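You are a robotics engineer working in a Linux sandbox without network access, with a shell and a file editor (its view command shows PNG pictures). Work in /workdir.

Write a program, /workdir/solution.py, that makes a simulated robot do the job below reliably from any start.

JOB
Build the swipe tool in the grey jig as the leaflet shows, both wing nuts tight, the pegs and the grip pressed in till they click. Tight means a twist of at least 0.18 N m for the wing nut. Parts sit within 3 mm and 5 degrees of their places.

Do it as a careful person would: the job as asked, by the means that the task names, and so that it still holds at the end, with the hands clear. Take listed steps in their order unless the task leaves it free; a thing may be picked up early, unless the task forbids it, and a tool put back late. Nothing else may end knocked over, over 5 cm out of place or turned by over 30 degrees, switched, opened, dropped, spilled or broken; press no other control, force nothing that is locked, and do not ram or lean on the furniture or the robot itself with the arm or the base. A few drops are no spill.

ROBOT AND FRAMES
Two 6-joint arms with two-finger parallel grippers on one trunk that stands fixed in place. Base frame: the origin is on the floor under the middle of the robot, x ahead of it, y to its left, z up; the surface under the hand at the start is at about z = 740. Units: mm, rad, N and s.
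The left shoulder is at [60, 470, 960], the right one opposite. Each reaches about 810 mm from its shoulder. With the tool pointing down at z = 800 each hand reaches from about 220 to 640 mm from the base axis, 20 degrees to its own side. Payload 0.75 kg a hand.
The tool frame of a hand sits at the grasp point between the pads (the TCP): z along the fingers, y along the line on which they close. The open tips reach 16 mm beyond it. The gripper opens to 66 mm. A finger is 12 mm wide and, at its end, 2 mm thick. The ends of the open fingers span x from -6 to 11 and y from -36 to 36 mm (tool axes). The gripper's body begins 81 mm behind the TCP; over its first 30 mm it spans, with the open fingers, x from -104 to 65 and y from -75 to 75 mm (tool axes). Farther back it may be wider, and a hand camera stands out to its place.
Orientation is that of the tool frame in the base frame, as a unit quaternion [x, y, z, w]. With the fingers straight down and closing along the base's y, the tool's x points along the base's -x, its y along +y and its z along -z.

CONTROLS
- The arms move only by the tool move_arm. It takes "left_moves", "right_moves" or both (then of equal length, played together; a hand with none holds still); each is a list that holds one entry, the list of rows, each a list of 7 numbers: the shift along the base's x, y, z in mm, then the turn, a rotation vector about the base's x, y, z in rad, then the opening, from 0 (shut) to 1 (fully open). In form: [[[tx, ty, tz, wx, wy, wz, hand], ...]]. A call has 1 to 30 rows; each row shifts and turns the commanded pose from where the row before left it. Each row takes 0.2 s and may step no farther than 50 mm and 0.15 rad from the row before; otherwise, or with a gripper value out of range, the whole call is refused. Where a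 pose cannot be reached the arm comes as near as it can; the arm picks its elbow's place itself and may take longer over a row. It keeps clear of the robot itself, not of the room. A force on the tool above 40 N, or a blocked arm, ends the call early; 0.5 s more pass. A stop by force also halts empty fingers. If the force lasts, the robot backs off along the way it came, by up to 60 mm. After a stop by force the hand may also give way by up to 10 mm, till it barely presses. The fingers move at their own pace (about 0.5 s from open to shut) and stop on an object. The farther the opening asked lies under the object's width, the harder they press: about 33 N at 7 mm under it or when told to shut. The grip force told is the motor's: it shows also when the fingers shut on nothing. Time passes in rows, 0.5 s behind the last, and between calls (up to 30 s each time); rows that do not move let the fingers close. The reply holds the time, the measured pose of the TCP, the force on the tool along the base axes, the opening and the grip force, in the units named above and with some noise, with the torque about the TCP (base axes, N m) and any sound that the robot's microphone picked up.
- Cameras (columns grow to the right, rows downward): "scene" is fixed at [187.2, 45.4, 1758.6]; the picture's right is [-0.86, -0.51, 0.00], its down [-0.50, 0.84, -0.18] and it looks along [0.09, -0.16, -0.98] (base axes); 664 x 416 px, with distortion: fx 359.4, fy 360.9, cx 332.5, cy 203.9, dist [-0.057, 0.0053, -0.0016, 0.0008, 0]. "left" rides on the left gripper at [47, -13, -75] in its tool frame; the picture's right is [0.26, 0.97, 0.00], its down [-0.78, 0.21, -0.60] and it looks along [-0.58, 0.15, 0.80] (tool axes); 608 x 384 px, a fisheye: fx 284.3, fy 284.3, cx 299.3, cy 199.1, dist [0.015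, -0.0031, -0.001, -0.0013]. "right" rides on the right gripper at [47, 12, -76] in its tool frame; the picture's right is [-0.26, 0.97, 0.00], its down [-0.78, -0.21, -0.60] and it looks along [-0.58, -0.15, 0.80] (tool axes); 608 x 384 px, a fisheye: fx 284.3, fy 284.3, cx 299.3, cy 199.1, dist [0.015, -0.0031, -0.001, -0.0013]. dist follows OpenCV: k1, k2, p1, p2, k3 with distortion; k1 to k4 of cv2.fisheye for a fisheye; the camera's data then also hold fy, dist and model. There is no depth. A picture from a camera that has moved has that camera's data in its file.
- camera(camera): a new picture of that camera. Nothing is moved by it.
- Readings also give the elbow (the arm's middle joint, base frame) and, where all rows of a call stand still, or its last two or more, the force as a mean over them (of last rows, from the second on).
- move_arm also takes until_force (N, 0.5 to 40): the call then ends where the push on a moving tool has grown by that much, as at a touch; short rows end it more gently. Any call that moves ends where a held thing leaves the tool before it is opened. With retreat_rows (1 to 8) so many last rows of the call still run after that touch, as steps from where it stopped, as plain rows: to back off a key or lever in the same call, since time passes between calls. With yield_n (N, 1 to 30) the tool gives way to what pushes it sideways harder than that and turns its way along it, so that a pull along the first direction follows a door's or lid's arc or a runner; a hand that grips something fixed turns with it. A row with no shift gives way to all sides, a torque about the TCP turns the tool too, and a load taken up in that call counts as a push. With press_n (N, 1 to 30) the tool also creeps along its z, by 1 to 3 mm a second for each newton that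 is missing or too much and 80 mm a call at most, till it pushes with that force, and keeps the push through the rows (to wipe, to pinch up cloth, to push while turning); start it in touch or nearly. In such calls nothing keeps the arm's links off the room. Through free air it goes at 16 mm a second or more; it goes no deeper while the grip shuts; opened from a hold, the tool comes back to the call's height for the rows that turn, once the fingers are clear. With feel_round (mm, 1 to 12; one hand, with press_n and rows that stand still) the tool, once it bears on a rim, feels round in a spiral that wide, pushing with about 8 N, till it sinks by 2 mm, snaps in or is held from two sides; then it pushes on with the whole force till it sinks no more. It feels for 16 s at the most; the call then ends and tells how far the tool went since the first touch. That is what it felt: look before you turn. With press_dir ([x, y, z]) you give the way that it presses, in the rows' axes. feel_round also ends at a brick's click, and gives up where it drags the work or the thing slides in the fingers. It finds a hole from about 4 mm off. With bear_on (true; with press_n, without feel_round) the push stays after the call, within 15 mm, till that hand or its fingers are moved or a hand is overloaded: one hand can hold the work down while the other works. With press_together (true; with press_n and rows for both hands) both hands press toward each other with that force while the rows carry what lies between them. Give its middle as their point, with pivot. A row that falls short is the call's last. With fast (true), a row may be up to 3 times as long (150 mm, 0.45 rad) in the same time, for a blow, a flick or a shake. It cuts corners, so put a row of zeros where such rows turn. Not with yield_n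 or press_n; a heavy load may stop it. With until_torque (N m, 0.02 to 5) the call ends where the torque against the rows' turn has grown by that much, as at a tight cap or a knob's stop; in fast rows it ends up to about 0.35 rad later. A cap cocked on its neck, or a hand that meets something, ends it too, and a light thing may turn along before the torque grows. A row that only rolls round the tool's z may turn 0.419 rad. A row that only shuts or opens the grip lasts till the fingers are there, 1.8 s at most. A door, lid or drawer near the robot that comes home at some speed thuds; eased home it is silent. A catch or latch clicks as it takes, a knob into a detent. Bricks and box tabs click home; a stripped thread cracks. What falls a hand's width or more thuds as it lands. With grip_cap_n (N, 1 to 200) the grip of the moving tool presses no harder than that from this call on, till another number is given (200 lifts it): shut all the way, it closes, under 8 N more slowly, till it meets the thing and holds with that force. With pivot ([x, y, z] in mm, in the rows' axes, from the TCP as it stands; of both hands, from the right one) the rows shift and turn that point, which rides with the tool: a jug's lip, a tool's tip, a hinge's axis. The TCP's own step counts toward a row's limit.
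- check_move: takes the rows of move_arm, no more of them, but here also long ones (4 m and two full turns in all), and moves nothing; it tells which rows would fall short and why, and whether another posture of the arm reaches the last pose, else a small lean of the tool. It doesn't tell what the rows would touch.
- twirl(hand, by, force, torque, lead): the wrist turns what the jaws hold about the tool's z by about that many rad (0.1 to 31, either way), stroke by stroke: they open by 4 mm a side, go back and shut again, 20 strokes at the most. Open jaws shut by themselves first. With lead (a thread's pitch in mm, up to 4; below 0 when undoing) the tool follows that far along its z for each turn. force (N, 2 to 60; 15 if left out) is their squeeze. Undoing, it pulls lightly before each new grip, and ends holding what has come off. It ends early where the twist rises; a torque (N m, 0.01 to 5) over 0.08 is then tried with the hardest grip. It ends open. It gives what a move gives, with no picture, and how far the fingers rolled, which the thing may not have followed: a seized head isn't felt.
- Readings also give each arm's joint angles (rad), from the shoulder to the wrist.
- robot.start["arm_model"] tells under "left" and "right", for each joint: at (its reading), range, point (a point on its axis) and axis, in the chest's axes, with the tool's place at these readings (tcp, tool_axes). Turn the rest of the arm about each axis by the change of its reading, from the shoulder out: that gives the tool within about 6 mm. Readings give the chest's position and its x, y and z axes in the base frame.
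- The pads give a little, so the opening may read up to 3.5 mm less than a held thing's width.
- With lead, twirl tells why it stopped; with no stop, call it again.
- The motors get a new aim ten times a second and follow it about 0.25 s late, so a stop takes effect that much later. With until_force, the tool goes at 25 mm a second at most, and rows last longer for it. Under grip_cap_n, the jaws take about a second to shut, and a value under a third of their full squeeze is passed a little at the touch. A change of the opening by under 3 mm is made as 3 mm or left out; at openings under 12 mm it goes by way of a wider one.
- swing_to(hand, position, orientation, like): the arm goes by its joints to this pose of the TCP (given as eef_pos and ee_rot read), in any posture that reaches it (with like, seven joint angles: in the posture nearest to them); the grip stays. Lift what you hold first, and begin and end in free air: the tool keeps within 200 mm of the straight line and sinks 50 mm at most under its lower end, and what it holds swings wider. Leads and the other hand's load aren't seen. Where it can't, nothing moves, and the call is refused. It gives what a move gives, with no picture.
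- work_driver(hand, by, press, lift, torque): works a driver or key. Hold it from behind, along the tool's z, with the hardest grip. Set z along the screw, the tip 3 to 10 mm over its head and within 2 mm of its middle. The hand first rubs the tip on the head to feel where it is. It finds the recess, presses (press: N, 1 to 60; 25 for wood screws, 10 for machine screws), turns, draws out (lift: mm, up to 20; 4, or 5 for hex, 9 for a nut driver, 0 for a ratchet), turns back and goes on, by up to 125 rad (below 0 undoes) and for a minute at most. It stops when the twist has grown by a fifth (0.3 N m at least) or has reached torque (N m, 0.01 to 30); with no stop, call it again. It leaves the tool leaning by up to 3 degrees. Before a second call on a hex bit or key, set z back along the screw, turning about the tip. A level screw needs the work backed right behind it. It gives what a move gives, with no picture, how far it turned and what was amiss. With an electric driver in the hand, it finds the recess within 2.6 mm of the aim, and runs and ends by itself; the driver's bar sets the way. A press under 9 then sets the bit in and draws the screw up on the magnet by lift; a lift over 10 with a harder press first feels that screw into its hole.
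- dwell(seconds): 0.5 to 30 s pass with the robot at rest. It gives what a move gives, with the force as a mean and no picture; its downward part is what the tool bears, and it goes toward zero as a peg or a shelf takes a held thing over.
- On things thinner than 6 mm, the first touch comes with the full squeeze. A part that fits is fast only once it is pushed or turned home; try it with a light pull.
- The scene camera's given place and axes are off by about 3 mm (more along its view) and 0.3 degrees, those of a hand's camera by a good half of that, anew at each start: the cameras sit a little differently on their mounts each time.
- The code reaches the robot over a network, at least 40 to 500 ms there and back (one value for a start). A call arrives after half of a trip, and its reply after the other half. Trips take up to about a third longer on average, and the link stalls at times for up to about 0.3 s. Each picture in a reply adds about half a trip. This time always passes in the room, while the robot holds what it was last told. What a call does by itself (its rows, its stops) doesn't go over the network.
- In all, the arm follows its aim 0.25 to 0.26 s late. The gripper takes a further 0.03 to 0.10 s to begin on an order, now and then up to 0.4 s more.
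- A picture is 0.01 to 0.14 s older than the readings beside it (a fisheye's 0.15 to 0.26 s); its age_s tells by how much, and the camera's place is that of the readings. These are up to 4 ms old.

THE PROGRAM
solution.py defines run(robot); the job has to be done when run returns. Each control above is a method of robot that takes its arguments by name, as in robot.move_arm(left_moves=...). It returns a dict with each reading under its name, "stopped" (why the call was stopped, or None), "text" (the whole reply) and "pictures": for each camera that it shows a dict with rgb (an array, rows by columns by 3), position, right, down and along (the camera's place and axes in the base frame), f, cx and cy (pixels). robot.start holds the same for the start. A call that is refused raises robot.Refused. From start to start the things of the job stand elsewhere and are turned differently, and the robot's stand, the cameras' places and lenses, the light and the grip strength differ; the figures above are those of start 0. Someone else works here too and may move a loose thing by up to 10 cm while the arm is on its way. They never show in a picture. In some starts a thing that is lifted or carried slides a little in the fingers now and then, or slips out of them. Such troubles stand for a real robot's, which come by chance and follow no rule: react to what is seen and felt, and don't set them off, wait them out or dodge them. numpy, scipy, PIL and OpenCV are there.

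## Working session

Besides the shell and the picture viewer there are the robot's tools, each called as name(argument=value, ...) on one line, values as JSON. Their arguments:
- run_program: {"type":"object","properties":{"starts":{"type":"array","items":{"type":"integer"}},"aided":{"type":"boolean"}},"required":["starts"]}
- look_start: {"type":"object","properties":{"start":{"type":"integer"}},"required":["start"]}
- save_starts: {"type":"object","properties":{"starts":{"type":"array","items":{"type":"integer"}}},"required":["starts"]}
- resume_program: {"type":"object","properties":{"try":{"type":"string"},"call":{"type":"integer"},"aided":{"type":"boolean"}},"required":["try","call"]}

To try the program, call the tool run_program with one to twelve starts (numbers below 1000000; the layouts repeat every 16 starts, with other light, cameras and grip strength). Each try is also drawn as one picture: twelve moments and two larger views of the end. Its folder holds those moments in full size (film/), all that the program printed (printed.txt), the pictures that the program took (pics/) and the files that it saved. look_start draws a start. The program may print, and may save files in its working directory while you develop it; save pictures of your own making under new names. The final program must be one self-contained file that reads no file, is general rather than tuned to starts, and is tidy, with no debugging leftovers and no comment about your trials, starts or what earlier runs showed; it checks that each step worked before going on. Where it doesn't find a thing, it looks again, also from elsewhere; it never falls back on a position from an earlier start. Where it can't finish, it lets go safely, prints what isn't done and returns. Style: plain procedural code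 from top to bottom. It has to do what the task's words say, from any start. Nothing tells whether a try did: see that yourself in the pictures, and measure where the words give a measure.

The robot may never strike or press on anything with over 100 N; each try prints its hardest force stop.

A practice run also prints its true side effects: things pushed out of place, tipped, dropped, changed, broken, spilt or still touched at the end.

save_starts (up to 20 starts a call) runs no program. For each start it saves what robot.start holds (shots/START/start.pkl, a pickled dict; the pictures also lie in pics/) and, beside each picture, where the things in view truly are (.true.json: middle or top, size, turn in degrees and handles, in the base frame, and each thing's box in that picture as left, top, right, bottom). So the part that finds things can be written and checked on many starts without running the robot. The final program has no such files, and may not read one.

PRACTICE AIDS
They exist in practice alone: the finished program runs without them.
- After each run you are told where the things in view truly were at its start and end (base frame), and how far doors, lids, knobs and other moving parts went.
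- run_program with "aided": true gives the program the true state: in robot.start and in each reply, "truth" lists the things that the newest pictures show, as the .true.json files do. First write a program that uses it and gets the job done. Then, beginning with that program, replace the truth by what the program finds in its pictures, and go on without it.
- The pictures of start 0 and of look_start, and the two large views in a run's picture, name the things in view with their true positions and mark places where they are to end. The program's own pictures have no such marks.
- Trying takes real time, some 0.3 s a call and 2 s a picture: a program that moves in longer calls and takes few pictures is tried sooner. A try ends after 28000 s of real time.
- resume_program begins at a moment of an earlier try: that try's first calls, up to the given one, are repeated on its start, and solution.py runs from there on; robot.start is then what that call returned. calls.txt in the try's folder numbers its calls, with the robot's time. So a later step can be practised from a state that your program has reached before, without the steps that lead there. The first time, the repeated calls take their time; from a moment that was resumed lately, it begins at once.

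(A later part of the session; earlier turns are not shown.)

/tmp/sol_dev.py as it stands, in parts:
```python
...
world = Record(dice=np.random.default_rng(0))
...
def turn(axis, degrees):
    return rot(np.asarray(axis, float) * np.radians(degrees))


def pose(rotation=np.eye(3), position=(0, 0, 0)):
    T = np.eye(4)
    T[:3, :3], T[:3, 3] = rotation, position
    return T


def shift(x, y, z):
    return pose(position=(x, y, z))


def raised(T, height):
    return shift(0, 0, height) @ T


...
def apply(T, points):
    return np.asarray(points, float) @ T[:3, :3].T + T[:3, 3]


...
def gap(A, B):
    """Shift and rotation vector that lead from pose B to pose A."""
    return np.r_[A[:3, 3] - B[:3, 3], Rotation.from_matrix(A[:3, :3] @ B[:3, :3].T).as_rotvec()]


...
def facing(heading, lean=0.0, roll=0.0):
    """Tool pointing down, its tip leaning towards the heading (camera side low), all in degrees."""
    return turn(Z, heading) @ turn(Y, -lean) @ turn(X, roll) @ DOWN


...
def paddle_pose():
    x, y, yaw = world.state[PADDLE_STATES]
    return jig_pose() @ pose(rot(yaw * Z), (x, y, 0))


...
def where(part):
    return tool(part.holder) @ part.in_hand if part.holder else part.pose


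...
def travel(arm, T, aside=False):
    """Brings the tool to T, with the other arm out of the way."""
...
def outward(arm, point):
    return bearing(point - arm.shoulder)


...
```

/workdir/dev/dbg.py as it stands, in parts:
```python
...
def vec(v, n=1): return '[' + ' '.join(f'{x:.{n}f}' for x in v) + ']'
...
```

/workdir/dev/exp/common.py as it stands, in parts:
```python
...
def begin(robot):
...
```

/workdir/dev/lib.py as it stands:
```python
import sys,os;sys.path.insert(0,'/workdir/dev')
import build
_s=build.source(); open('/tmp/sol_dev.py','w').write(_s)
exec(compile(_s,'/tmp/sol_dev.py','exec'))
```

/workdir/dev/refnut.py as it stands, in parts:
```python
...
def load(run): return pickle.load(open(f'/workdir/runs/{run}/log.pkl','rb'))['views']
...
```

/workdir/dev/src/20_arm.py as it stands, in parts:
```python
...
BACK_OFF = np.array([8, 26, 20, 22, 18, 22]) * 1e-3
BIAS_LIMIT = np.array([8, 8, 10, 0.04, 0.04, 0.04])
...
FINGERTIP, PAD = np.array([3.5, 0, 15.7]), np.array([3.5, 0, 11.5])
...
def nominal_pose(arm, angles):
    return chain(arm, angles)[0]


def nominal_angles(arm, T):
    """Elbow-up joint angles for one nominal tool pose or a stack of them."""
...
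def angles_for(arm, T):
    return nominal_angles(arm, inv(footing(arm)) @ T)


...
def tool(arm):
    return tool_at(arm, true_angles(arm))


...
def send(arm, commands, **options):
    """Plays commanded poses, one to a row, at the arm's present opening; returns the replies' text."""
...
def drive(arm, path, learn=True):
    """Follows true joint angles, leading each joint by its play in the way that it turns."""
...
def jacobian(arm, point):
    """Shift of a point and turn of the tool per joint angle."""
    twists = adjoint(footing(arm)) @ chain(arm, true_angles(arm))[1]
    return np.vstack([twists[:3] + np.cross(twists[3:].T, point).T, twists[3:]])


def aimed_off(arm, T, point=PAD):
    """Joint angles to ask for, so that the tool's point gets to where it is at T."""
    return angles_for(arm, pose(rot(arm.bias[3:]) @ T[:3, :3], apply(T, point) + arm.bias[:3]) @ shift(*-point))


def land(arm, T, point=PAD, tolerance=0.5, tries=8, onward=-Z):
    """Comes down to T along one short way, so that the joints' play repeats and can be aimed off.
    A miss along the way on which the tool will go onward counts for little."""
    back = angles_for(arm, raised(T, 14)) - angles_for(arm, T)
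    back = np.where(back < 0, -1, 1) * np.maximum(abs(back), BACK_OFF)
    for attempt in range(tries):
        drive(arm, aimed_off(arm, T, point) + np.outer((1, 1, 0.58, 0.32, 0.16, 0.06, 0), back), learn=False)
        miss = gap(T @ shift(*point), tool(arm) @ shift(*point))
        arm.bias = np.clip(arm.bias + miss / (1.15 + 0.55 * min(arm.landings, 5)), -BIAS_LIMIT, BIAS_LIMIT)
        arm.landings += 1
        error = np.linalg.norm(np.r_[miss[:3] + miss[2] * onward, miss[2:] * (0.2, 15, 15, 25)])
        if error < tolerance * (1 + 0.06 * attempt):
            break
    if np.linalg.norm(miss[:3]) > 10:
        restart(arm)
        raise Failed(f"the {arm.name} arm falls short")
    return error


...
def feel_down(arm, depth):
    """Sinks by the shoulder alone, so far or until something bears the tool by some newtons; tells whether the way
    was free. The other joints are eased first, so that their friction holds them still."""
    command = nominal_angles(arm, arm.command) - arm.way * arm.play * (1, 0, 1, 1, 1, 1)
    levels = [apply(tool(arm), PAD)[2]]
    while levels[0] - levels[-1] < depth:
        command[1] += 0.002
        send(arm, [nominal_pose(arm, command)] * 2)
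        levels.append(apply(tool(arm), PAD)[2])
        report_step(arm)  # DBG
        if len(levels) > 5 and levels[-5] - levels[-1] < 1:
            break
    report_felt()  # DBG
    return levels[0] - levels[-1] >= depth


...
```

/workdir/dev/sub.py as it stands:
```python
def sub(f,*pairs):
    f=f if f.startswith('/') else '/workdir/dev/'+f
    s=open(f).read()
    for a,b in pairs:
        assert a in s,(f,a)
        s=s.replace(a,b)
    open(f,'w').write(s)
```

```bash
cd /workdir/dev && cat > exp/e27.py <<'E'
def ease_off(arm):
    lead, arm.way = arm.way * arm.play * (1, 0, 1, 1, 1, 1), arm.way * (0, 1, 0, 0, 0, 0)
    send(arm, [nominal_pose(arm, nominal_angles(arm, arm.command) - lead)] * 2)
def land2(arm, T, point, tolerance, tries, onward, eased):
    back = angles_for(arm, raised(T, 14)) - angles_for(arm, T)
    back = np.where(back < 0, -1, 1) * np.maximum(abs(back), BACK_OFF)
    for attempt in range(tries):
        drive(arm, aimed_off(arm, T, point) + np.outer((1, 1, 0.58, 0.32, 0.16, 0.06, 0), back), learn=False)
        if eased: ease_off(arm)
        miss = gap(T @ shift(*point), tool(arm) @ shift(*point))
        arm.bias = np.clip(arm.bias + miss / (1.15 + 0.55 * min(arm.landings, 5)), -BIAS_LIMIT, BIAS_LIMIT)
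        arm.landings += 1
        error = np.linalg.norm(np.r_[miss[:3] + miss[2] * onward, miss[2:] * (0.2, 15, 15, 25)])
        if error < tolerance * (1 + 0.06 * attempt):
            break
    return attempt + 1
@guarded
def run(robot):
    begin(robot)
    left, right = world.arms
    for arm, point, R in ((left, (16, 0, 60), facing(-90, 45)), (right, (0, 82, 50), facing(50, 60)), (right, (-120, -80, 50), facing(0, 0))):
        T = pose(R, apply(paddle_pose(), point) - R @ PAD)
        travel(arm, raised(T, 20)); land(arm, raised(T, 4), PAD, 1, 3)
        print('==', arm.name, vec(arm.reading, 2), vec(1e3 * arm.play, 0))
        arc = jacobian(arm, apply(tool(arm), PAD))[:3, 1]; arc /= -arc[2]
        for k in range(12):
            mode = k % 3
            n = land2(arm, T, PAD, 0.4, 12, arc, mode == 2)
            def off():
                d = apply(tool(arm), PAD) - apply(T, PAD); return np.r_[((d + d[2] * arc) @ turn(Z, outward(arm, T[:3, 3])))[:2], d[2]]
            out = [off()]
            command = nominal_angles(arm, arm.command) - arm.way * arm.play * (1, 0, 1, 1, 1, 1) * (mode == 1)
            while out[-1][2] > -3.5 and len(out) < 9:
                command[1] += 0.002; send(arm, [nominal_pose(arm, command)] * 2); out.append(off())
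            print(mode, n, ''.join(vec(o) for o in out))
E
python3 build.py e27 043_start106 s2
```

```text
resume 043_start106 call 328
2212 lines
```

resume_program(try="043_start106", call=328)

```text
start 106: the program ran to its end; ended at 1735 s after 411 calls; force stops 0; side effects: none; picture: runs/044_start106/film.png
truly, at the start (base frame, mm): swipe sheet middle [449.0, 306.0, 761.0], turned 13.0 degrees; rubber strip middle [463.0, 248.0, 761.0], turned 13.0 degrees; clamp bar middle [475.0, 197.0, 763.0], turned 13.0 degrees; wing nut middle [489.0, -275.0, 747.0], turned -20.0 degrees; wing nut middle [424.0, -119.0, 749.0], turned 114.0 degrees; guide peg middle [523.0, -97.0, 747.0], turned -99.0 degrees; guide peg middle [605.0, -61.0, 747.0], turned -159.0 degrees; teal grip middle [332.0, -151.0, 751.0], turned -118.0 degrees; strip rest middle [460.0, 258.0, 750.0], turned -77.0 degrees; swipe paddle middle [478.0, 25.0, 768.0], turned -90.0 degrees; parts block middle [490.0, -190.0, 750.0], turned -90.0 degrees
truly, at the end (base frame, mm): swipe sheet middle [560.0, 26.0, 762.0], turned -90.0 degrees; rubber strip middle [544.0, 25.0, 764.0], turned -90.0 degrees; clamp bar middle [544.0, 26.0, 769.0], turned -90.0 degrees; wing nut middle [489.0, -275.0, 747.0], turned -20.0 degrees; wing nut middle [424.0, -119.0, 749.0], turned 114.0 degrees; guide peg middle [523.0, -97.0, 747.0], turned -99.0 degrees; guide peg middle [481.0, -41.0, 759.0], turned -76.0 degrees; teal grip middle [332.0, -151.0, 751.0], turned -118.0 degrees; swipe paddle middle [477.0, 25.0, 768.0], turned -90.0 degrees; parts block middle [490.0, -190.0, 750.0], turned -90.0 degrees; strip rest middle [460.0, 258.0, 750.0], turned -77.0 degrees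; leaflet middle [786.0, 22.0, 873.0], turned -96.0 degrees
```

```bash
cd /workdir/runs; cat 044_start106/debug.txt | cut -c1-200
```

```text
== left [-0.53 1.27 0.53 -0.80 1.04 1.30] [1 15 3 2 1 2]
0 7 [-0.0 -0.1 0.6][0.0 -0.3 -0.1][0.1 -0.5 -4.8]
1 5 [0.3 0.2 -0.5][0.6 -0.1 -3.0][0.6 -0.2 -3.2][0.6 -0.3 -3.4][0.5 -0.3 -4.1]
2 8 [-0.0 0.1 -0.9][-0.3 -0.0 -2.1][-0.4 0.1 -3.5]
0 5 [0.3 0.1 -1.0][0.1 -0.3 -4.0]
1 3 [0.1 0.0 1.0][-0.1 -0.1 -3.7]
2 4 [0.0 0.4 -0.9][-0.0 0.3 -1.1][-0.0 0.2 -1.9][-0.7 -0.6 -6.6]
0 4 [0.3 -0.0 0.6][0.3 -0.3 0.3][0.1 0.0 -2.6][0.0 -0.4 -5.5]
1 6 [-0.1 -0.2 -2.0][-0.1 -0.4 -2.1][-0.0 -0.4 -3.1][-0.7 -1.4 -7.2]
2 6 [-0.2 0.1 -0.1][-0.3 0.1 -0.5][0.0 0.2 -1.6][-0.6 -0.4 -3.8]
0 7 [-0.0 0.4 0.4][-0.1 -0.1 0.4][0.3 -0.2 -0.1][0.2 -0.2 -1.1][0.2 -0.5 -4.7]
1 9 [0.0 -0.0 -2.0][-0.0 -0.1 -2.2][0.1 -0.4 -2.1][0.1 -0.4 -2.7][-0.4 0.1 -7.6]
2 8 [0.4 0.1 -1.9][0.4 0.1 -2.0][0.5 0.1 -2.1][0.7 0.1 -2.4][0.4 0.1 -4.7]
== right [0.87 1.30 0.68 0.04 0.10 -0.09] [1 17 8 3 3 4]
0 8 [0.2 0.1 0.7][0.6 0.3 -2.5][1.1 0.1 -2.6][0.6 -0.5 -5.0]
1 3 [0.3 -0.2 -0.6][0.7 0.3 -4.2]
2 3 [0.2 -0.2 1.0][-0.7 0.2 -1.3][-1.0 0.4 -4.6]
0 1 [-0.2 0.1 -1.4][0.3 -0.0 -0.4][0.4 -0.3 -1.0][0.5 0.6 -2.9][0.3 0.3 -4.1]
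1 8 [-0.0 0.3 0.1][0.5 -0.4 -2.4][0.2 -0.5 -3.6]
2 12 [-0.6 -0.4 -2.6][-0.0 -0.4 -2.6][0.3 -0.1 -2.8][0.2 0.0 -4.1]
0 6 [-0.2 0.3 0.8][0.5 -2.1 1.3][0.8 -2.5 1.6][0.6 -2.2 -1.0][0.9 -2.0 -2.0][1.0 -2.1 -3.5][1.1 -2.0 -5.1]
1 2 [0.2 0.1 0.4][0.2 -1.7 -1.5][0.4 -1.9 -1.4][0.2 -1.8 -3.0][-0.3 -0.2 -7.4]
2 6 [-0.2 0.2 1.4][0.0 0.1 -1.3][0.1 -0.0 -1.7][0.2 -0.2 -3.4][-0.6 -0.0 -7.6]
0 2 [0.1 -0.2 0.8][0.6 -0.3 1.7][0.6 -0.6 -1.2][0.4 -0.7 -3.1][0.5 -0.9 -3.2][1.0 -0.9 -2.7][1.0 -0.8 -4.9]
1 3 [0.1 0.4 -0.1][0.2 -1.0 -1.7][0.2 -1.3 -3.2][0.6 -1.5 -4.6]
2 2 [-0.0 0.3 -0.1][0.1 0.6 -2.8][0.2 0.6 -2.9][-0.9 0.9 -7.8]
== right [0.85 1.05 0.81 -0.01 1.27 0.83] [1 17 7 3 2 5]
0 11 [-0.1 0.2 1.0][-0.4 0.0 -1.1][-0.1 -0.4 -1.5][0.5 -0.6 -1.9][-0.6 -0.9 -5.2]
1 4 [0.1 -0.3 0.1][-0.1 -0.3 -2.7][-0.0 -0.3 -2.7][0.0 -0.3 -2.9][1.2 -0.4 -3.3][0.7 -0.7 -5.3]
2 7 [-0.2 0.1 0.2][-0.1 0.0 0.1][0.8 -0.1 -0.0][-0.4 -0.0 -2.3][0.0 0.0 -2.4][1.1 -0.3 -2.7][0.5 -0.1 -6.7]
0 6 [-0.0 0.2 0.1][0.3 -0.8 -1.3][-0.2 -0.5 -3.6]
1 4 [0.2 -0.1 0.6][-0.6 -0.1 -1.9][-0.2 -0.0 -2.0][-0.6 -0.1 -4.1]
2 1 [0.1 0.0 -1.5][0.3 0.0 -1.5][0.5 0.0 -2.0][1.7 0.0 -2.3][1.0 0.2 -5.6]
0 8 [0.3 0.1 0.1][0.4 -0.5 -0.3][0.1 -1.3 -1.8][0.2 -1.7 -3.1][-0.1 -1.8 -4.9]
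1 7 [0.2 0.4 0.6][-0.0 0.4 -2.1][-0.1 0.4 -2.3][0.4 0.4 -2.5][0.0 0.3 -4.5]
2 4 [0.3 0.2 -0.7][0.4 0.2 -0.7][0.6 0.2 -0.7][0.8 0.1 -0.9][0.3 0.3 -4.3]
0 7 [0.3 0.1 -1.6][-0.1 -0.6 -4.4]
1 7 [0.2 -0.2 0.0][-0.0 -0.2 -2.5][0.1 -0.2 -2.5][0.4 -0.2 -2.7][1.1 -0.2 -4.0]
2 11 [-0.6 0.3 0.2][-0.1 0.2 0.1][-0.2 0.3 -2.2][-0.1 0.2 -2.3][0.4 0.1 -2.5][1.3 0.1 -3.0][1.1 0.0 -4.7]
```

```bash
cd /workdir/dev && cat > /tmp/ed.py <<'E'
from sub import sub
sub('src/20_arm.py',
('''def land(arm, T, point=PAD, tolerance=0.5, tries=8, onward=-Z):
    """Comes down to T along one short way, so that the joints' play repeats and can be aimed off.
    A miss along the way on which the tool will go onward counts for little."""''',
'''def ease_off(arm):
    """Takes the lead off all joints but the shoulder, so that their friction holds them still."""
    lead = arm.way * arm.play * (1, 0, 1, 1, 1, 1)
    send(arm, [nominal_pose(arm, nominal_angles(arm, arm.command) - lead)] * 2)


def land(arm, T, point=PAD, tolerance=0.5, tries=8, arc=None):
    """Comes down to T along one short way, so that the joints' play repeats and can be aimed off.
    Arc: the way on which the shoulder alone is to go on down; a miss along it counts for little."""'''),
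('''        miss = gap(T @ shift(*point), tool(arm) @ shift(*point))
''','''        if arc is not None:
            ease_off(arm)
        miss = gap(T @ shift(*point), tool(arm) @ shift(*point))
'''),
('np.r_[miss[:3] + miss[2] * onward,','np.r_[miss[:3] + miss[2] * (-Z if arc is None else arc),'),
('''    """Sinks by the shoulder alone, so far or until something bears the tool by some newtons; tells whether the way
    was free. The other joints are eased first, so that their friction holds them still."""
    command = nominal_angles(arm, arm.command) - arm.way * arm.play * (1, 0, 1, 1, 1, 1)
    levels = [apply(tool(arm), PAD)[2]]
''','''    """Sinks by the shoulder alone, so far or until something bears the tool; tells whether the way was free."""
    command, levels = nominal_angles(arm, arm.command), [apply(tool(arm), PAD)[2]]
'''))
E
PYTHONPATH=. python3 /tmp/ed.py && python3 build.py full
```

```text
2201 lines
```

run_program(starts=[114,122,115,117], aided=true)

```text
start 114: the program ran to its end; ended at 3705 s after 1784 calls; force stops 2, the hardest at 40 N; side effects: none; picture: runs/045_start114/film.png
truly, at the start (base frame, mm): swipe sheet middle [478.0, 206.0, 761.0], turned -4.0 degrees; rubber strip middle [474.0, 146.0, 761.0], turned -4.0 degrees; clamp bar middle [471.0, 93.0, 763.0], turned -4.0 degrees; wing nut middle [397.0, -281.0, 747.0], turned 126.0 degrees; wing nut middle [427.0, -366.0, 747.0], turned -127.0 degrees; guide peg middle [468.0, -418.0, 747.0], turned 151.0 degrees; guide peg middle [688.0, -291.0, 747.0], turned 89.0 degrees; teal grip middle [618.0, -224.0, 750.0], turned -87.0 degrees; parts block middle [588.0, -302.0, 750.0], turned -87.0 degrees; swipe paddle middle [528.0, -75.0, 768.0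], turned -90.0 degrees; strip rest middle [475.0, 156.0, 750.0], turned -94.0 degrees
truly, at the end (base frame, mm): swipe sheet middle [611.0, -75.0, 762.0], turned -90.0 degrees; rubber strip middle [594.0, -75.0, 764.0], turned -90.0 degrees; clamp bar middle [594.0, -76.0, 769.0], turned 90.0 degrees; wing nut middle [595.0, -111.0, 781.0], turned 94.0 degrees; wing nut middle [595.0, -39.0, 781.0], turned 83.0 degrees; guide peg middle [595.0, -157.0, 769.0], turned -109.0 degrees; guide peg middle [594.0, 7.0, 769.0], turned -129.0 degrees; teal grip middle [505.0, -75.0, 764.0], turned 90.0 degrees; parts block middle [589.0, -304.0, 750.0], turned -88.0 degrees; strip rest middle [475.0, 156.0, 750.0], turned -94.0 degrees; teal t-shirt middle [554.0, -720.0, 770.0], its own corners (two of the hem, then the upper outer ends) [[476.0, -699.0, 742.0], [543.0, -749.0, 745.0], [541.0, -806.0, 741.0], [499.0, -631.0, 741.0]], the middle of its top edge [652.0, -745.0, 749.0], 17% lying open
built 3688.7 calls 1779 views 325 cpu 274

start 122: the program ran to its end; ended at 3155 s after 1656 calls; force stops 0; side effects: none; picture: runs/045_start122/film.png
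truly, at the start (base frame, mm): swipe sheet middle [449.0, 306.0, 761.0], turned 13.0 degrees; rubber strip middle [463.0, 248.0, 761.0], turned 13.0 degrees; clamp bar middle [475.0, 197.0, 763.0], turned 13.0 degrees; wing nut middle [489.0, -275.0, 747.0], turned -20.0 degrees; wing nut middle [424.0, -119.0, 749.0], turned 114.0 degrees; guide peg middle [523.0, -97.0, 747.0], turned -99.0 degrees; guide peg middle [605.0, -61.0, 747.0], turned -159.0 degrees; teal grip middle [332.0, -151.0, 751.0], turned -118.0 degrees; strip rest middle [460.0, 258.0, 750.0], turned -77.0 degrees; parts block middle [490.0, -190.0, 750.0], turned -90.0 degrees; swipe paddle middle [478.0, 25.0, 768.0], turned -90.0 degrees
truly, at the end (base frame, mm): swipe sheet middle [560.0, 25.0, 762.0], turned -90.0 degrees; rubber strip middle [545.0, 24.0, 764.0], turned -90.0 degrees; clamp bar middle [545.0, 25.0, 769.0], turned -90.0 degrees; wing nut middle [545.0, -11.0, 781.0], turned 136.0 degrees; wing nut middle [545.0, 61.0, 781.0], turned 54.0 degrees; guide peg middle [545.0, 107.0, 769.0], turned 119.0 degrees; guide peg middle [545.0, -57.0, 769.0], turned -120.0 degrees; teal grip middle [455.0, 25.0, 764.0], turned 90.0 degrees; teal t-shirt middle [503.0, -620.0, 770.0], its own corners (two of the hem, then the upper outer ends) [[426.0, -599.0, 742.0], [492.0, -649.0, 745.0], [491.0, -706.0, 741.0], [448.0, -531.0, 741.0]], the middle of its top edge [602.0, -645.0, 749.0], 17% lying open; strip rest middle [460.0, 258.0, 750.0], turned -77.0 degrees; parts block middle [490.0, -191.0, 750.0], turned -90.0 degrees
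built 3140.4 calls 1651 views 288 cpu 243

start 115: the program ran to its end; ended at 2667 s after 1427 calls; force stops 0; side effects: none; picture: runs/045_start115/film.png
truly, at the start (base frame, mm): swipe sheet middle [483.0, 240.0, 761.0], turned 4.0 degrees; rubber strip middle [488.0, 180.0, 761.0], turned 4.0 degrees; clamp bar middle [492.0, 127.0, 763.0], turned 4.0 degrees; wing nut middle [322.0, -236.0, 747.0], turned -84.0 degrees; wing nut middle [425.0, -373.0, 747.0], turned -155.0 degrees; guide peg middle [597.0, -205.0, 747.0], turned -14.0 degrees; guide peg middle [296.0, -293.0, 747.0], turned -52.0 degrees; teal grip middle [293.0, -75.0, 751.0], turned 165.0 degrees; swipe paddle middle [428.0, -25.0, 768.0], turned -90.0 degrees; parts block middle [440.0, -240.0, 750.0], turned -90.0 degrees; strip rest middle [487.0, 190.0, 750.0], turned -86.0 degrees; leaflet middle [704.0, 46.0, 873.0], turned -87.0 degrees; teal t-shirt middle [453.0, -670.0, 770.0], its own corners (two of the hem, then the upper outer ends) [[376.0, -649.0, 742.0], [442.0, -699.0, 745.0], [441.0, -756.0, 741.0], [398.0, -581.0, 741.0]], the middle of its top edge [552.0, -695.0, 749.0], 17% lying open
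truly, at the end (base frame, mm): swipe sheet middle [510.0, -25.0, 762.0], turned -90.0 degrees; rubber strip middle [494.0, -25.0, 764.0], turned -90.0 degrees; clamp bar middle [494.0, -25.0, 769.0], turned -90.0 degrees; wing nut middle [495.0, -61.0, 781.0], turned 98.0 degrees; wing nut middle [495.0, 11.0, 781.0], turned -165.0 degrees; guide peg middle [495.0, -107.0, 769.0], turned -53.0 degrees; guide peg middle [494.0, 57.0, 770.0], turned -168.0 degrees; teal grip middle [405.0, -25.0, 764.0], turned -90.0 degrees; teal t-shirt middle [453.0, -670.0, 770.0], its own corners (two of the hem, then the upper outer ends) [[376.0, -649.0, 742.0], [442.0, -699.0, 745.0], [441.0, -756.0, 741.0], [398.0, -581.0, 741.0]], the middle of its top edge [552.0, -695.0, 749.0], 17% lying open; parts block middle [440.0, -240.0, 750.0], turned -90.0 degrees; strip rest middle [487.0, 190.0, 750.0], turned -86.0 degrees
built 2651.8 calls 1422 views 208 cpu 176

start 117: the program ran to its end; ended at 3656 s after 1788 calls; force stops 0; side effects: none; picture: runs/045_start117/film.png
truly, at the start (base frame, mm): swipe sheet middle [473.0, 172.0, 761.0], turned 2.0 degrees; rubber strip middle [476.0, 112.0, 761.0], turned 2.0 degrees; clamp bar middle [478.0, 59.0, 763.0], turned 2.0 degrees; wing nut middle [554.0, -380.0, 747.0], turned -149.0 degrees; wing nut middle [452.0, -255.0, 747.0], turned -117.0 degrees; guide peg middle [567.0, -54.0, 747.0], turned 54.0 degrees; guide peg middle [572.0, -416.0, 747.0], turned 33.0 degrees; teal grip middle [587.0, -227.0, 751.0], turned 93.0 degrees; strip rest middle [475.0, 122.0, 750.0], turned -88.0 degrees; swipe paddle middle [428.0, -125.0, 768.0], turned -90.0 degrees; parts block middle [440.0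, -340.0, 750.0], turned -90.0 degrees; leaflet middle [752.0, -113.0, 873.0], turned -90.0 degrees
truly, at the end (base frame, mm): swipe sheet middle [511.0, -126.0, 762.0], turned -90.0 degrees; rubber strip middle [494.0, -126.0, 764.0], turned 90.0 degrees; clamp bar middle [494.0, -126.0, 769.0], turned 90.0 degrees; wing nut middle [495.0, -89.0, 781.0], turned 138.0 degrees; wing nut middle [495.0, -161.0, 781.0], turned -86.0 degrees; guide peg middle [495.0, -43.0, 769.0], turned -106.0 degrees; guide peg middle [495.0, -207.0, 769.0], turned -60.0 degrees; teal grip middle [405.0, -125.0, 764.0], turned 90.0 degrees; parts block middle [440.0, -340.0, 750.0], turned -90.0 degrees; teal t-shirt middle [454.0, -770.0, 770.0], its own corners (two of the hem, then the upper outer ends) [[376.0, -749.0, 742.0], [443.0, -799.0, 745.0], [441.0, -856.0, 741.0], [399.0, -681.0, 741.0]], the middle of its top edge [552.0, -795.0, 749.0], 17% lying open; swipe paddle middle [427.0, -125.0, 768.0], turned -90.0 degrees; strip rest middle [475.0, 122.0, 750.0], turned -88.0 degrees
built 3640.4 calls 1783 views 324 cpu 282
```

```bash
cd /workdir/runs; cat > /workdir/dev/brief.sh <<'E'
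#!/bin/bash
# brief.sh RUNFOLDER : one line per event
grep -v '^         ~\|checkpoint\|  hand \|at grasp\|   width\|  hover \|felt\|   put \|nut match\|over release\|over down' $1/debug.txt | awk '
/ locate /{ if ($0 ~ /belief [01]\.[0-3]/ || $0 ~ /belief 0/) {low++}; next}
/stroke/{ns++; last=$0; next}
{ if (ns) {print "     " ns " strokes; last:" substr(last, index(last,"stroke")+6, 120); ns=0}
  if (low) {print "     (" low " weak locates)"; low=0} }
/push /{p=p " " $2 ":" $5; if ($NF ~ /snap/) p=p "!"; next}
{ if (p) {gsub(/\]/,"",p); print "     push" p; p=""}; print substr($0,1,110)}'
E
chmod +x /workdir/dev/brief.sh; /workdir/dev/brief.sh 045_start114;  /workdir/dev/brief.sh 045_start115 | tail -22
```

```text
     (5 weak locates)
#166 v77 == sheet [-116 280 -0] loose  
#166 v77 plan l cost 13.3  lean 40>40 at [16 27 2] stage [-90 -0 1]
#195 v82 == sheet [-90 -0 1] loose  
#195 v82 plan r cost 5.0  lean 40>40 at [16 -39 2] final
#222 v86   over (0, 0) err 0.5 [-0.2 0.1 24.7] tilt 0.2 yaw -0.1 F [9 4 1] true[-0 -0 0] tilt 1
#240 v90 == sheet [16 -0 2] engaged h 6.2 
#247 v93 == rubber strip [-120 221 0] loose  
#247 v93 plan l cost 8.2  lean 35>35 at [-0 26 2] stage [-90 0 2]
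#278 v98 == rubber strip [-89 -1 1] loose  
#278 v98 plan r cost 3.0  lean 35>35 at [0 -26 2] final
Trying again: stopped in row 4 (right hand): the held thing left the tool.
     (1 weak locates)
#325 v114 == rubber strip [-86 -3 2] loose  
#325 v114 plan r cost 2.9  lean 35>35 at [0 26 2] final
#362 v118   over (0, 0) err 0.6 [0.2 0.7 26.6] tilt 0.1 yaw -0.1 F [-10 -4 2] true[-1 2 -1] tilt 0
#384 v120   over (0, 0) err 0.3 [1.0 0.2 27.4] tilt 0.3 yaw -0.1 F [-6 -3 3] true[-1 1 -1] tilt 0
#398 v122   over (0.8, 0) err 0.1 [0.2 1.0 26.4] tilt 0.1 yaw 0.1 F [-12 -6 2] true[-0 0 0] tilt 1
#419 v126 == rubber strip [-0 -0 3] engaged h 1.9 
#426 v129 == clamp bar [-124 168 2] loose  
#426 v129 plan l cost 8.7  lean 50>50 at [0 -1 2] stage [-90 0 3]
#456 v134 == clamp bar [-87 -2 3] loose  
#456 v134 plan r cost 4.9  lean 40>40 at [0 3 7] final
Trying again: the fingers have not got the clamp bar properly.
#475 v138 == clamp bar [-88 -1 3] loose  
#475 v138 plan r cost 5.0  lean 40>40 at [-0 3 7] final
#511 v142   over (0, 0) err 0.6 [0.1 0.5 27.0] tilt 0.2 yaw 0.0 F [-19 -10 3] true[-1 -0 1] tilt 1
#529 v146 == clamp bar [-0 -0 8] engaged h 5.0 
#535 v149 == first wing nut [-198 -206 -14] loose  
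#535 v149 plan r cost 8.3 loose lean 0>57 at [-2 0 9] stage [-100 -62 2]
     (1 weak locates)
#588 v165 == first wing nut [-107 -55 -0] loose  
#588 v165 plan r cost 0.6  lean 26>25 at [0 0 13] final
#607 v169   over (0, 0) err 0.2 [0.3 0.3 27.1] tilt 0.2 yaw 20.1 F [1 1 4] true[-0 0 -0] tilt 1
#624 v173 == first wing nut [-0 -36 26] engaged h 16.7 
     13 strokes; last: r lean 20 q2 0.71 idle 39 span 61/109 down 4 worst [0.8 1.3 1.8] tq 2 6 19 31 30 46
#945 v189 == first wing nut [-0 -36 20] engaged h 10.6 fast
#951 v192 == second wing nut [-168 -291 -14] loose  
#951 v192 plan r cost 8.3 loose lean 20>49 at [-3 0 10] stage [-120 -170 -10]
#978 v196 == second wing nut [-124 -168 -12] loose  
#978 v196 plan r cost 0.8  lean 35>35 at [0 0 13] final
#997 v200   over (0, 0) err 0.3 [0.3 0.1 26.5] tilt 0.2 yaw 20.0 F [-6 -6 3] true[-0 0 1] tilt 5
#1015 v204 == second wing nut [0 36 26] engaged h 16.7 
     17 strokes; last: r lean 32 q2 0.68 idle 42 span 64/112 down 4 worst [1.5 1.2 3.0] tq 9 -6 5 25 33 51
#1392 v224 == second wing nut [-0 36 20] engaged h 10.8 fast
#1398 v227 == first peg [-129 -342 -14] loose  
#1398 v227 plan r cost 3.6  lean 32>60 at [0 0 14] final
#1420 v231   over (0, 0) err 0.4 [0.9 -0.0 9.6] tilt 0.3 yaw 69.7 F [-2 -1 3] true[-1 -0 0] tilt 0
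     push 4:5.3 8:3.7 12:2.7 16:-0.8! 20:-1.2! 24:-1.3! 28:-1.5!
#1445 v234 == first peg [0 -82 11] engaged h -0.3 fast
     (7 weak locates)
#1549 v282 == second peg [130 -250 -14] loose  
#1549 v282 plan r cost 9.9 loose lean 30>30 at [-3 2 11] stage [-70 62 -2]
#1580 v286 == second peg [-69 63 -2] loose  
#1587 v289 plan l cost 3.0  lean 30>60 at [0 0 14] final
#1628 v293   over (0, 0) err 0.5 [0.2 -0.9 10.1] tilt 0.2 yaw -20.1 F [3 -3 2] true[-0 1 1] tilt 4
     push 4:5.6 8:4.2 12:3.0 16:-0.4! 20:-0.7! 24:-0.9! 28:-1.0!
#1649 v296 == second peg [-1 82 11] engaged h 0.3 fast
#1657 v299 == grip [24 -147 -7] loose  
#1657 v299 plan r cost 17.5 loose lean 10>10 at [-2 -5 15] stage [-100 -62 5]
#1686 v303 == grip [-96 -62 4] loose  
#1686 v303 plan r cost 8.8  lean 0>34 at [0 -0 7] stage [-100 -62 4]
#1713 v308 == grip [-104 -62 4] loose  
#1713 v308 plan r cost 5.4  lean 37>10 at [-1 0 11] final
Trying again: stopped in row 4 (right hand): the force on the tool passed its limit at 40 N (the readings are 
Trying again: stopped in row 3 (right hand): the force on the tool passed its limit at 40 N (the readings are 
#1731 v311 == grip [-104 -62 4] loose  
#1731 v311 plan r cost 6.0  lean 40>20 at [-2 0 11] final
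#1746 v315   over (0, 0) err 0.3 [0.5 0.8 10.5] tilt 0.3 yaw -0.0 F [-5 -6 3] true[-1 1 0] tilt 1
     push 4:3.8 8:0.6 12:0.1 16:-1.2! 20:-1.3! 24:-1.4! 28:-1.6!
#1765 v318 == grip [-90 -0 7] engaged h 0.4 fast
#1772 v321 == first peg [0 -82 11] engaged h -0.4 fast
#1779 v324 == second peg [-1 82 11] engaged h 0.4 fast
#1139 v163 plan r cost 7.7  lean 10>10 at [0 0 14] stage [-70 -62 -2]
#1170 v168 == first peg [-69 -60 -2] loose  
#1170 v168 plan r cost 3.0  lean 30>60 at [0 0 14] final
#1193 v172   over (0, 0) err 0.2 [1.0 0.3 10.7] tilt 0.2 yaw -80.0 F [-3 -1 4] true[-0 -0 0] tilt 1
     push 4:6.0 8:4.1 12:-0.0! 16:-0.2! 20:-0.2! 24:-1.0! 28:-1.1!
#1215 v175 == first peg [0 -82 11] engaged h 0.1 fast
#1221 v178 == second peg [-196 -271 -14] loose  
#1221 v178 plan r cost 5.7  lean 36>55 at [0 0 14] final
#1259 v182   over (0, 0) err 0.5 [0.9 0.9 11.3] tilt 0.4 yaw 9.9 F [-1 -2 3] true[-0 0 -0] tilt 10
     push 4:7.2 8:7.1 12:7.1 16:7.1
#1281 v184   over (0, 0) err 0.3 [0.4 0.9 10.0] tilt 0.0 yaw 10.1 F [3 4 1] true[-0 -1 1] tilt 10
     push 4:4.8 8:3.6 12:2.8 16:0.6! 20:0.6! 24:0.5!
#1303 v187 == second peg [-2 82 12] engaged h 0.8 fast
     push 4:0.7 8:0.4 12:0.3 16:0.1 20:-0.1 24:-0.1 28:-0.3 32:-2.6
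#1332 v191 == second peg [-1 83 11] engaged h 0.4 fast
#1340 v194 == grip [-201 -50 -6] loose  
#1340 v194 plan r cost 0.9  lean 1>0 at [0 0 7] final
#1386 v198   over (0, 0) err 0.3 [0.3 0.9 10.6] tilt 0.2 yaw 0.0 F [-12 -15 2] true[-0 -1 0] tilt 0
     push 4:2.9 8:0.7 12:0.6 16:0.5 20:-0.3! 24:-0.3! 28:-0.3!
#1409 v201 == grip [-90 0 7] engaged h 0.3 fast
#1415 v204 == first peg [-0 -82 11] engaged h 0.0 fast
#1422 v207 == second peg [-1 83 11] engaged h 0.2 fast
```

```bash
cd /workdir/runs && grep -A48 '#1221 v178 == second peg' 045_start115/debug.txt | grep -v checkpoint | cut -c1-170; echo; grep -A16 '#1713 v308 == grip' 045_start114/debug.txt | grep -v checkpoint | cut -c1-170
```

```text
#1221 v178 == second peg [-196 -271 -14] loose  
#1221 v178 plan r cost 5.7  lean 36>55 at [0 0 14] final
#1226 v179   hover share 0.78 match 0.16  [-0.2 -0.1 0.0 -0.2 -0.1 -0.1] true[0 -0 0] tilt 90
   at grasp [ 0.42 -0.27  0.3   0.21  0.1   0.05]
   width 12.2 of 14
#1232 v180   hand 0.87 0.26 1.9  [-0.5 -0.2 0.1 0.2 -0.7 -0.3]  true[-0 -0 0] tilt 90
#1235 v181   hand 0.91 0.30 2.2  [-0.3 -0.0 -0.3 0.0 -0.9 -0.0] cal true[0 0 -0] tilt 1
#1239 v182   hand 0.91 0.29 2.2  [-0.4 -0.1 -0.2 -0.0 -0.7 -0.0] cal true[-1 -0 0] tilt 1
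#1259 v182   over (0, 0) err 0.5 [0.9 0.9 11.3] tilt 0.4 yaw 9.9 F [-1 -2 3] true[-0 0 -0] tilt 10
     felt [0.9 82.8 11.1][0.1 82.0 9.7][-0.1 81.8 8.3][-0.0 81.7 7.8][-0.1 81.5 7.2][-0.1 81.5 7.2][0.1 81.6 7.1][0.3 81.7 7.1]
     push 4 [0.5 -0.3 7.2] [0 4 9] 
     push 8 [0.5 -0.2 7.1] [2 7 13] 
     push 12 [0.5 -0.3 7.1] [2 5 16] 
     push 16 [0.5 -0.3 7.1] [-0 -1 19] 
#1275 v183   hand 0.57 0.15 1.1  [-0.7 0.1 0.1 -0.0 -1.3 0.0] cal true[-1 -1 0] tilt 10
#1279 v184   hand 0.65 0.13 1.0  [-0.3 0.1 0.0 -0.1 -0.7 0.2]  true[-1 0 -0] tilt 9
#1281 v184   over (0, 0) err 0.3 [0.4 0.9 10.0] tilt 0.0 yaw 10.1 F [3 4 1] true[-0 -1 1] tilt 10
     felt [0.3 83.0 9.6][-1.0 81.4 6.6][-2.3 82.8 6.5][-2.2 82.7 6.1][-1.9 82.7 6.1][-1.8 82.7 6.2]
     push 4 [-2.0 0.7 4.8] [-7 -13 12] 
     push 8 [-1.7 0.6 3.6] [0 5 12] 
     push 12 [-1.6 0.8 2.8] [-0 1 16] 
     push 16 [-1.5 -0.2 0.6] [3 7 16] snap
     push 20 [-1.4 -0.1 0.6] [-8 -12 27] snap
     push 24 [-1.5 -0.1 0.5] [-8 -18 31] snap
#1294 v184   over release err 0.0 [-1.8 -0.4 0.5] tilt 0.8 yaw 10.9 F [7 16 -5] true[-1 0 0] tilt 8
#1303 v187 locate peg l [-2 82 12] n 3 belief 2.32 (0.34 4.4 0.97) moved [-0 0 0] tilt 7 true[-1 -1 0] tilt 7
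#1303 v187 == second peg [-2 82 12] engaged h 0.8 fast
#1308 v188   hover share 1.00 match 0.42  [-0.1 -0.3 0.1 -0.0 -0.2 -0.1] true[-0 -0 0] tilt 7
   at grasp [ 0.89 -0.73  0.01 -0.02 -0.11  0.21]
   width 12.6 of 14
     push 4 [-0.5 -0.7 0.7] [-3 2 10] 
     push 8 [-0.3 -0.5 0.4] [-9 10 14] 
     push 12 [-0.1 -0.5 0.3] [9 -8 19] 
     push 16 [-0.1 -0.4 0.1] [11 -12 23] 
     push 20 [-0.0 -0.3 -0.1] [-2 2 24] 
     push 24 [-0.2 -0.4 -0.1] [-12 14 26] 
     push 28 [-0.1 -0.4 -0.3] [-3 3 31] 
     push 32 [0.2 -0.4 -2.6] [12 -12 29] 
#1332 v191 locate peg l [-1 82 13] n 3 belief 2.43 (0.36 4.6 0.97) moved [-0 0 -2] tilt 3 true[-1 -0 1] tilt 3
#1332 v191 == second peg [-1 83 11] engaged h 0.4 fast
#1340 v194 locate grip r [-201 -50 -6] n 3 belief 2.25 (0.27 5.3 0.97) moved [0 0 0] tilt 1 true[-1 0 0] tilt 0
#1340 v194 == grip [-201 -50 -6] loose  
#1340 v194 plan r cost 0.9  lean 1>0 at [0 0 7] final
#1345 v195   hover share 1.00 match 0.33  [0.1 -0.2 -0.2 -0.2 0.2 0.0] true[-1 0 0] tilt 0
   at grasp [-0.08  0.48 -2.18  0.31 -0.05  0.21]

#1713 v308 == grip [-104 -62 4] loose  
#1713 v308 plan r cost 5.4  lean 37>10 at [-1 0 11] final
Trying again: stopped in row 4 (right hand): the force on the tool passed its limit at 40 N (the readings are from after the stop).
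Trying again: stopped in row 3 (right hand): the force on the tool passed its limit at 40 N (the readings are from after the stop).
#1731 v311 locate grip r [-104 -62 4] n 3 belief 1.98 (0.24 5.1 0.78) moved [-0 -0 -0] tilt 36 true[0 0 0] tilt 34
#1731 v311 == grip [-104 -62 4] loose  
#1731 v311 plan r cost 6.0  lean 40>20 at [-2 0 11] final
#1735 v312   hover share 0.82 match 0.23  [-0.5 0.8 -0.4 0.6 0.2 -0.1] true[0 -1 0] tilt 34
   at grasp [ 5.28 -2.74  0.33  0.64  0.07 -1.14]
   width 25.0 of 26
#1740 v313   hand 0.93 0.27 2.8  [-1.7 -0.2 -1.7 1.4 -0.6 0.0] cal true[0 -1 1] tilt 34
#1742 v314   hand 0.99 0.27 2.8  [-1.6 -0.2 -2.1 1.1 -0.0 0.0] cal true[-1 1 0] tilt 1
#1744 v315   hand 0.97 0.26 2.7  [-1.8 -0.3 -1.6 1.0 -0.5 0.1] cal true[-1 0 1] tilt 0
#1746 v315   over (0, 0) err 0.3 [0.5 0.8 10.5] tilt 0.3 yaw -0.0 F [-5 -6 3] true[-1 1 0] tilt 1
     felt [-89.5 0.6 9.3][-90.7 -0.8 6.1]
     push 4 [0.0 -0.8 3.8] [0 -0 4] 
```

```bash
cd /workdir/dev && cat show.py; python3 show.py 045_start115 "179,180,182,184,185,186,188,206" 2 150 "(0,82,10)"
```

```text
import sys,glob
exec(open('/workdir/dev/lib.py').read())
L=pickle.load(open(sorted(glob.glob('/workdir/runs/'+sys.argv[1]+'*'),key=len)[0]+'/log.pkl','rb'))
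V=L['views']
if len(sys.argv)==2:
    print(' '.join(f"{k}:{v['name'][0]}/{v['tag']}" for k,v in enumerate(V)));sys.exit()
ks=eval('np.r_['+sys.argv[2]+']'); s=float(sys.argv[3]) if len(sys.argv)>3 else 1; half=int(sys.argv[4]) if len(sys.argv)>4 else 0
world.parts=[];ims=[]
for k in ks:
    v=load_view(V[k]); v.covers=finger_covers(v); fits=V[k].get('fits',[])
    im=overlay(v,[(SHAPES()[n],T) for n,T in fits],s)
    if half:
        p=apply(v.paddle,eval(sys.argv[5])) if len(sys.argv)>5 else apply(fits[0][1],(0,0,6)) if fits else apply(v.paddle,(0,0,15))
        im=crop(im,v,p,s,half)
    cv2.putText(im,f"{k} {v.name[0]} {v.tag}",(4,16),0,.55,(0,255,255),1,cv2.LINE_AA); ims.append(im)
cv2.imwrite('/tmp/m.png',tile(ims,max(1,min(len(ims),1850//ims[0].shape[1]))))
```

View /tmp/m.png

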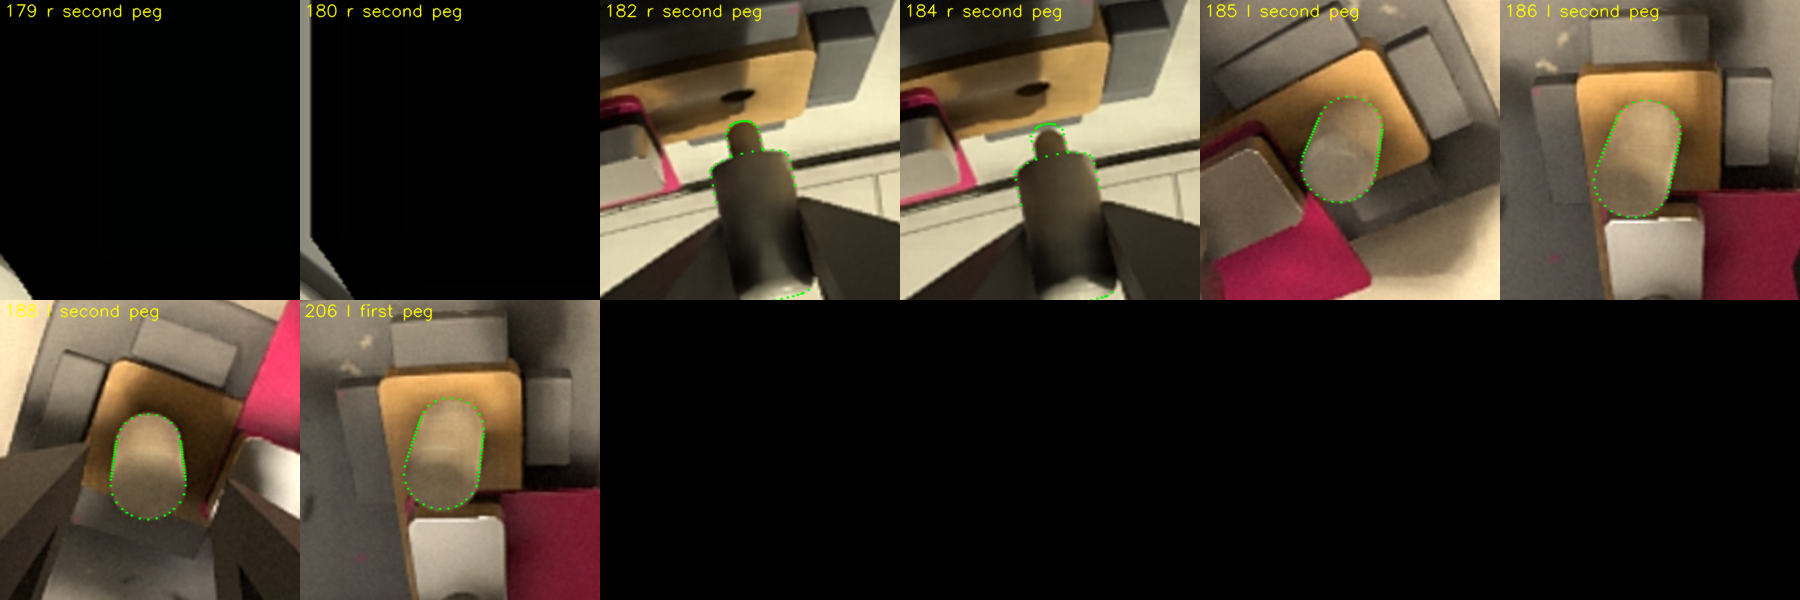

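```bash
cd /workdir/dev && python3 /tmp/t2.py 045_start114 308:-2:14 | cut -c1-220; python3 - <<'E'
import pickle,numpy as np
L=pickle.load(open('/workdir/runs/045_start114/log.pkl','rb')); c=L['views'][308]['call']
for t in L['trace'][c-1:c+8]: print(t['arm'],np.round(t['reading'],2),t['reply']['stopped'])
E
cd ../runs; grep -h -B1 '== .*\(peg\|grip\) .*engaged' 03[5-9]*/debug.txt 04*/debug.txt | grep locate | awk '{print $4, $(NF-5), $NF}' | sort | uniq -c | tr '\n' ';'
```

```text
1402 13 pad [-110.3 -53.6 58.7] q [0 0 0 0 0 0] lead [1 -13 4 -1 -12 1] tau [1.02 -0.21 -1.60 0.22 -1.21 0.04] F [-4 -6 1]
1403 25 pad [-94.9 -76.0 59.6] q [-167 -10 16 362 -10 -2582] lead [-3 -34 -2 3 -5 -3] tau [0.35 -0.90 1.12 0.14 1.28 0.02] F [6 4 -3]
1404 3 pad [-94.9 -75.8 60.3] q [-167 -14 20 364 -14 -2588] lead [-2 -31 -8 1 -1 3] tau [-0.15 -1.90 -0.36 -0.08 0.68 -0.03] F [2 2 -5]
1405 30 pad [-84.6 -64.1 35.4] q [-292 422 -637 682 543 660] lead [-20 77 -152 53 108 456] tau [-2.22 -1.56 -3.50 0.03 -3.67 0.03] F [-18 -8 2]
1406 5 pad [-79.5 -64.4 52.3] q [-302 436 -715 706 603 923] lead [-10 63 -74 29 48 193] tau [1.10 1.99 1.91 -0.22 1.25 0.03] F [8 3 2]
1407 4 pad [-270.7 524.7 199.4] q [-800 -978 917 148 185 -1401] lead [-2 -5 -7 -0 1 -6] tau [-0.04 -0.35 -0.58 -0.13 -0.15 -0.05] F [-1 0 -1]
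1408 4 pad [-79.6 -64.4 52.1] q [-302 435 -713 706 602 922] lead [-0 -25 -11 0 1 1] tau [0.04 1.62 1.48 -0.49 0.94 -0.03] F [6 4 2]
1409 3 pad [-79.6 -64.7 52.2] q [-303 435 -712 706 602 921] lead [0 -24 -12 -0 1 2] tau [-0.53 -0.28 -1.19 0.08 -1.49 -0.02] F [-8 -4 1]
1410 4 pad [-69.9 -64.6 86.0] q [-308 427 -819 709 665 951] lead [-10 46 -162 21 98 53] tau [-1.09 -0.97 -1.84 0.05 -2.27 -0.03] F [-12 -6 0]
1411 4 pad [-270.7 524.7 199.4] q [-800 -978 917 148 185 -1401] lead [-2 -5 -7 -0 1 -6] tau [0.10 0.17 -0.10 0.06 -0.19 -0.03] F [-1 -0 1]
1412 4 pad [-69.2 -64.3 87.8] q [-309 428 -827 710 668 954] lead [0 -26 -1 -1 -3 -2] tau [-1.02 -0.91 -1.81 0.03 -2.33 0.02] F [-12 -6 0]
1413 3 pad [-68.8 -64.5 91.4] q [-309 426 -834 711 674 953] lead [1 -24 6 -2 -9 -1] tau [-0.74 -0.15 -1.39 -0.01 -2.28 0.01] F [-11 -6 2]
1414 4 pad [-68.3 -72.3 117.6] q [-323 417 -902 725 749 991] lead [-1 -13 -77 5 30 15] tau [1.17 -1.68 0.56 0.68 2.68 -0.01] F [12 6 -5]
1415 3 pad [-67.9 -72.2 121.4] q [-323 401 -883 723 741 983] lead [-1 -23 -31 5 10 10] tau [-0.50 -2.12 -1.16 0.32 -0.16 -0.02] F [-3 -1 -4]
1416 22 pad [-117.0 -72.7 53.8] q [-76 -120 243 173 -246 -1282] lead [-1 -36 -11 7 7 -12] tau [0.07 -0.41 3.87 0.02 2.66 -0.03] F [13 10 -4]
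1417 13 pad [-117.5 -54.9 56.3] q [8 -25 57 -6 -40 9] lead [-0 -5 -16 4 9 -4] tau [0.69 -1.43 -4.12 -0.21 -2.51 -0.01] F [-10 -10 0]
right [ 0.59  0.94  1.01  0.16  1.09 -1.19] None
right [ 0.59  0.93  1.02  0.16  1.09 -1.2 ] None
right [0.46 1.37 0.36 0.48 1.64 2.05] None
right [0.45 1.38 0.28 0.5  1.7  2.31] stopped in row 4 (right hand): the force on the tool passed its limit at 40 N (the readings are from after the stop); the commanded pose is now the measured one
left [-0.04 -0.03  1.92 -0.05  1.28 -0.01] None
right [0.45 1.38 0.29 0.5  1.7  2.31] None
right [0.45 1.38 0.29 0.5  1.7  2.31] None
right [0.45 1.38 0.18 0.51 1.76 2.34] stopped in row 3 (right hand): the force on the tool passed its limit at 40 N (the readings are from after the stop); the commanded pose is now the measured one
left [-0.04 -0.03  1.92 -0.05  1.28 -0.01] None
      4 grip 0 0;      2 grip 1 0;      2 grip 2 0;      1 grip 4 0;     14 peg 0 0;     13 peg 1 0;      2 peg 1 1;      1 peg 2 0;      2 peg 2 2;      2 peg 3 3;      1 peg 7 7;
```

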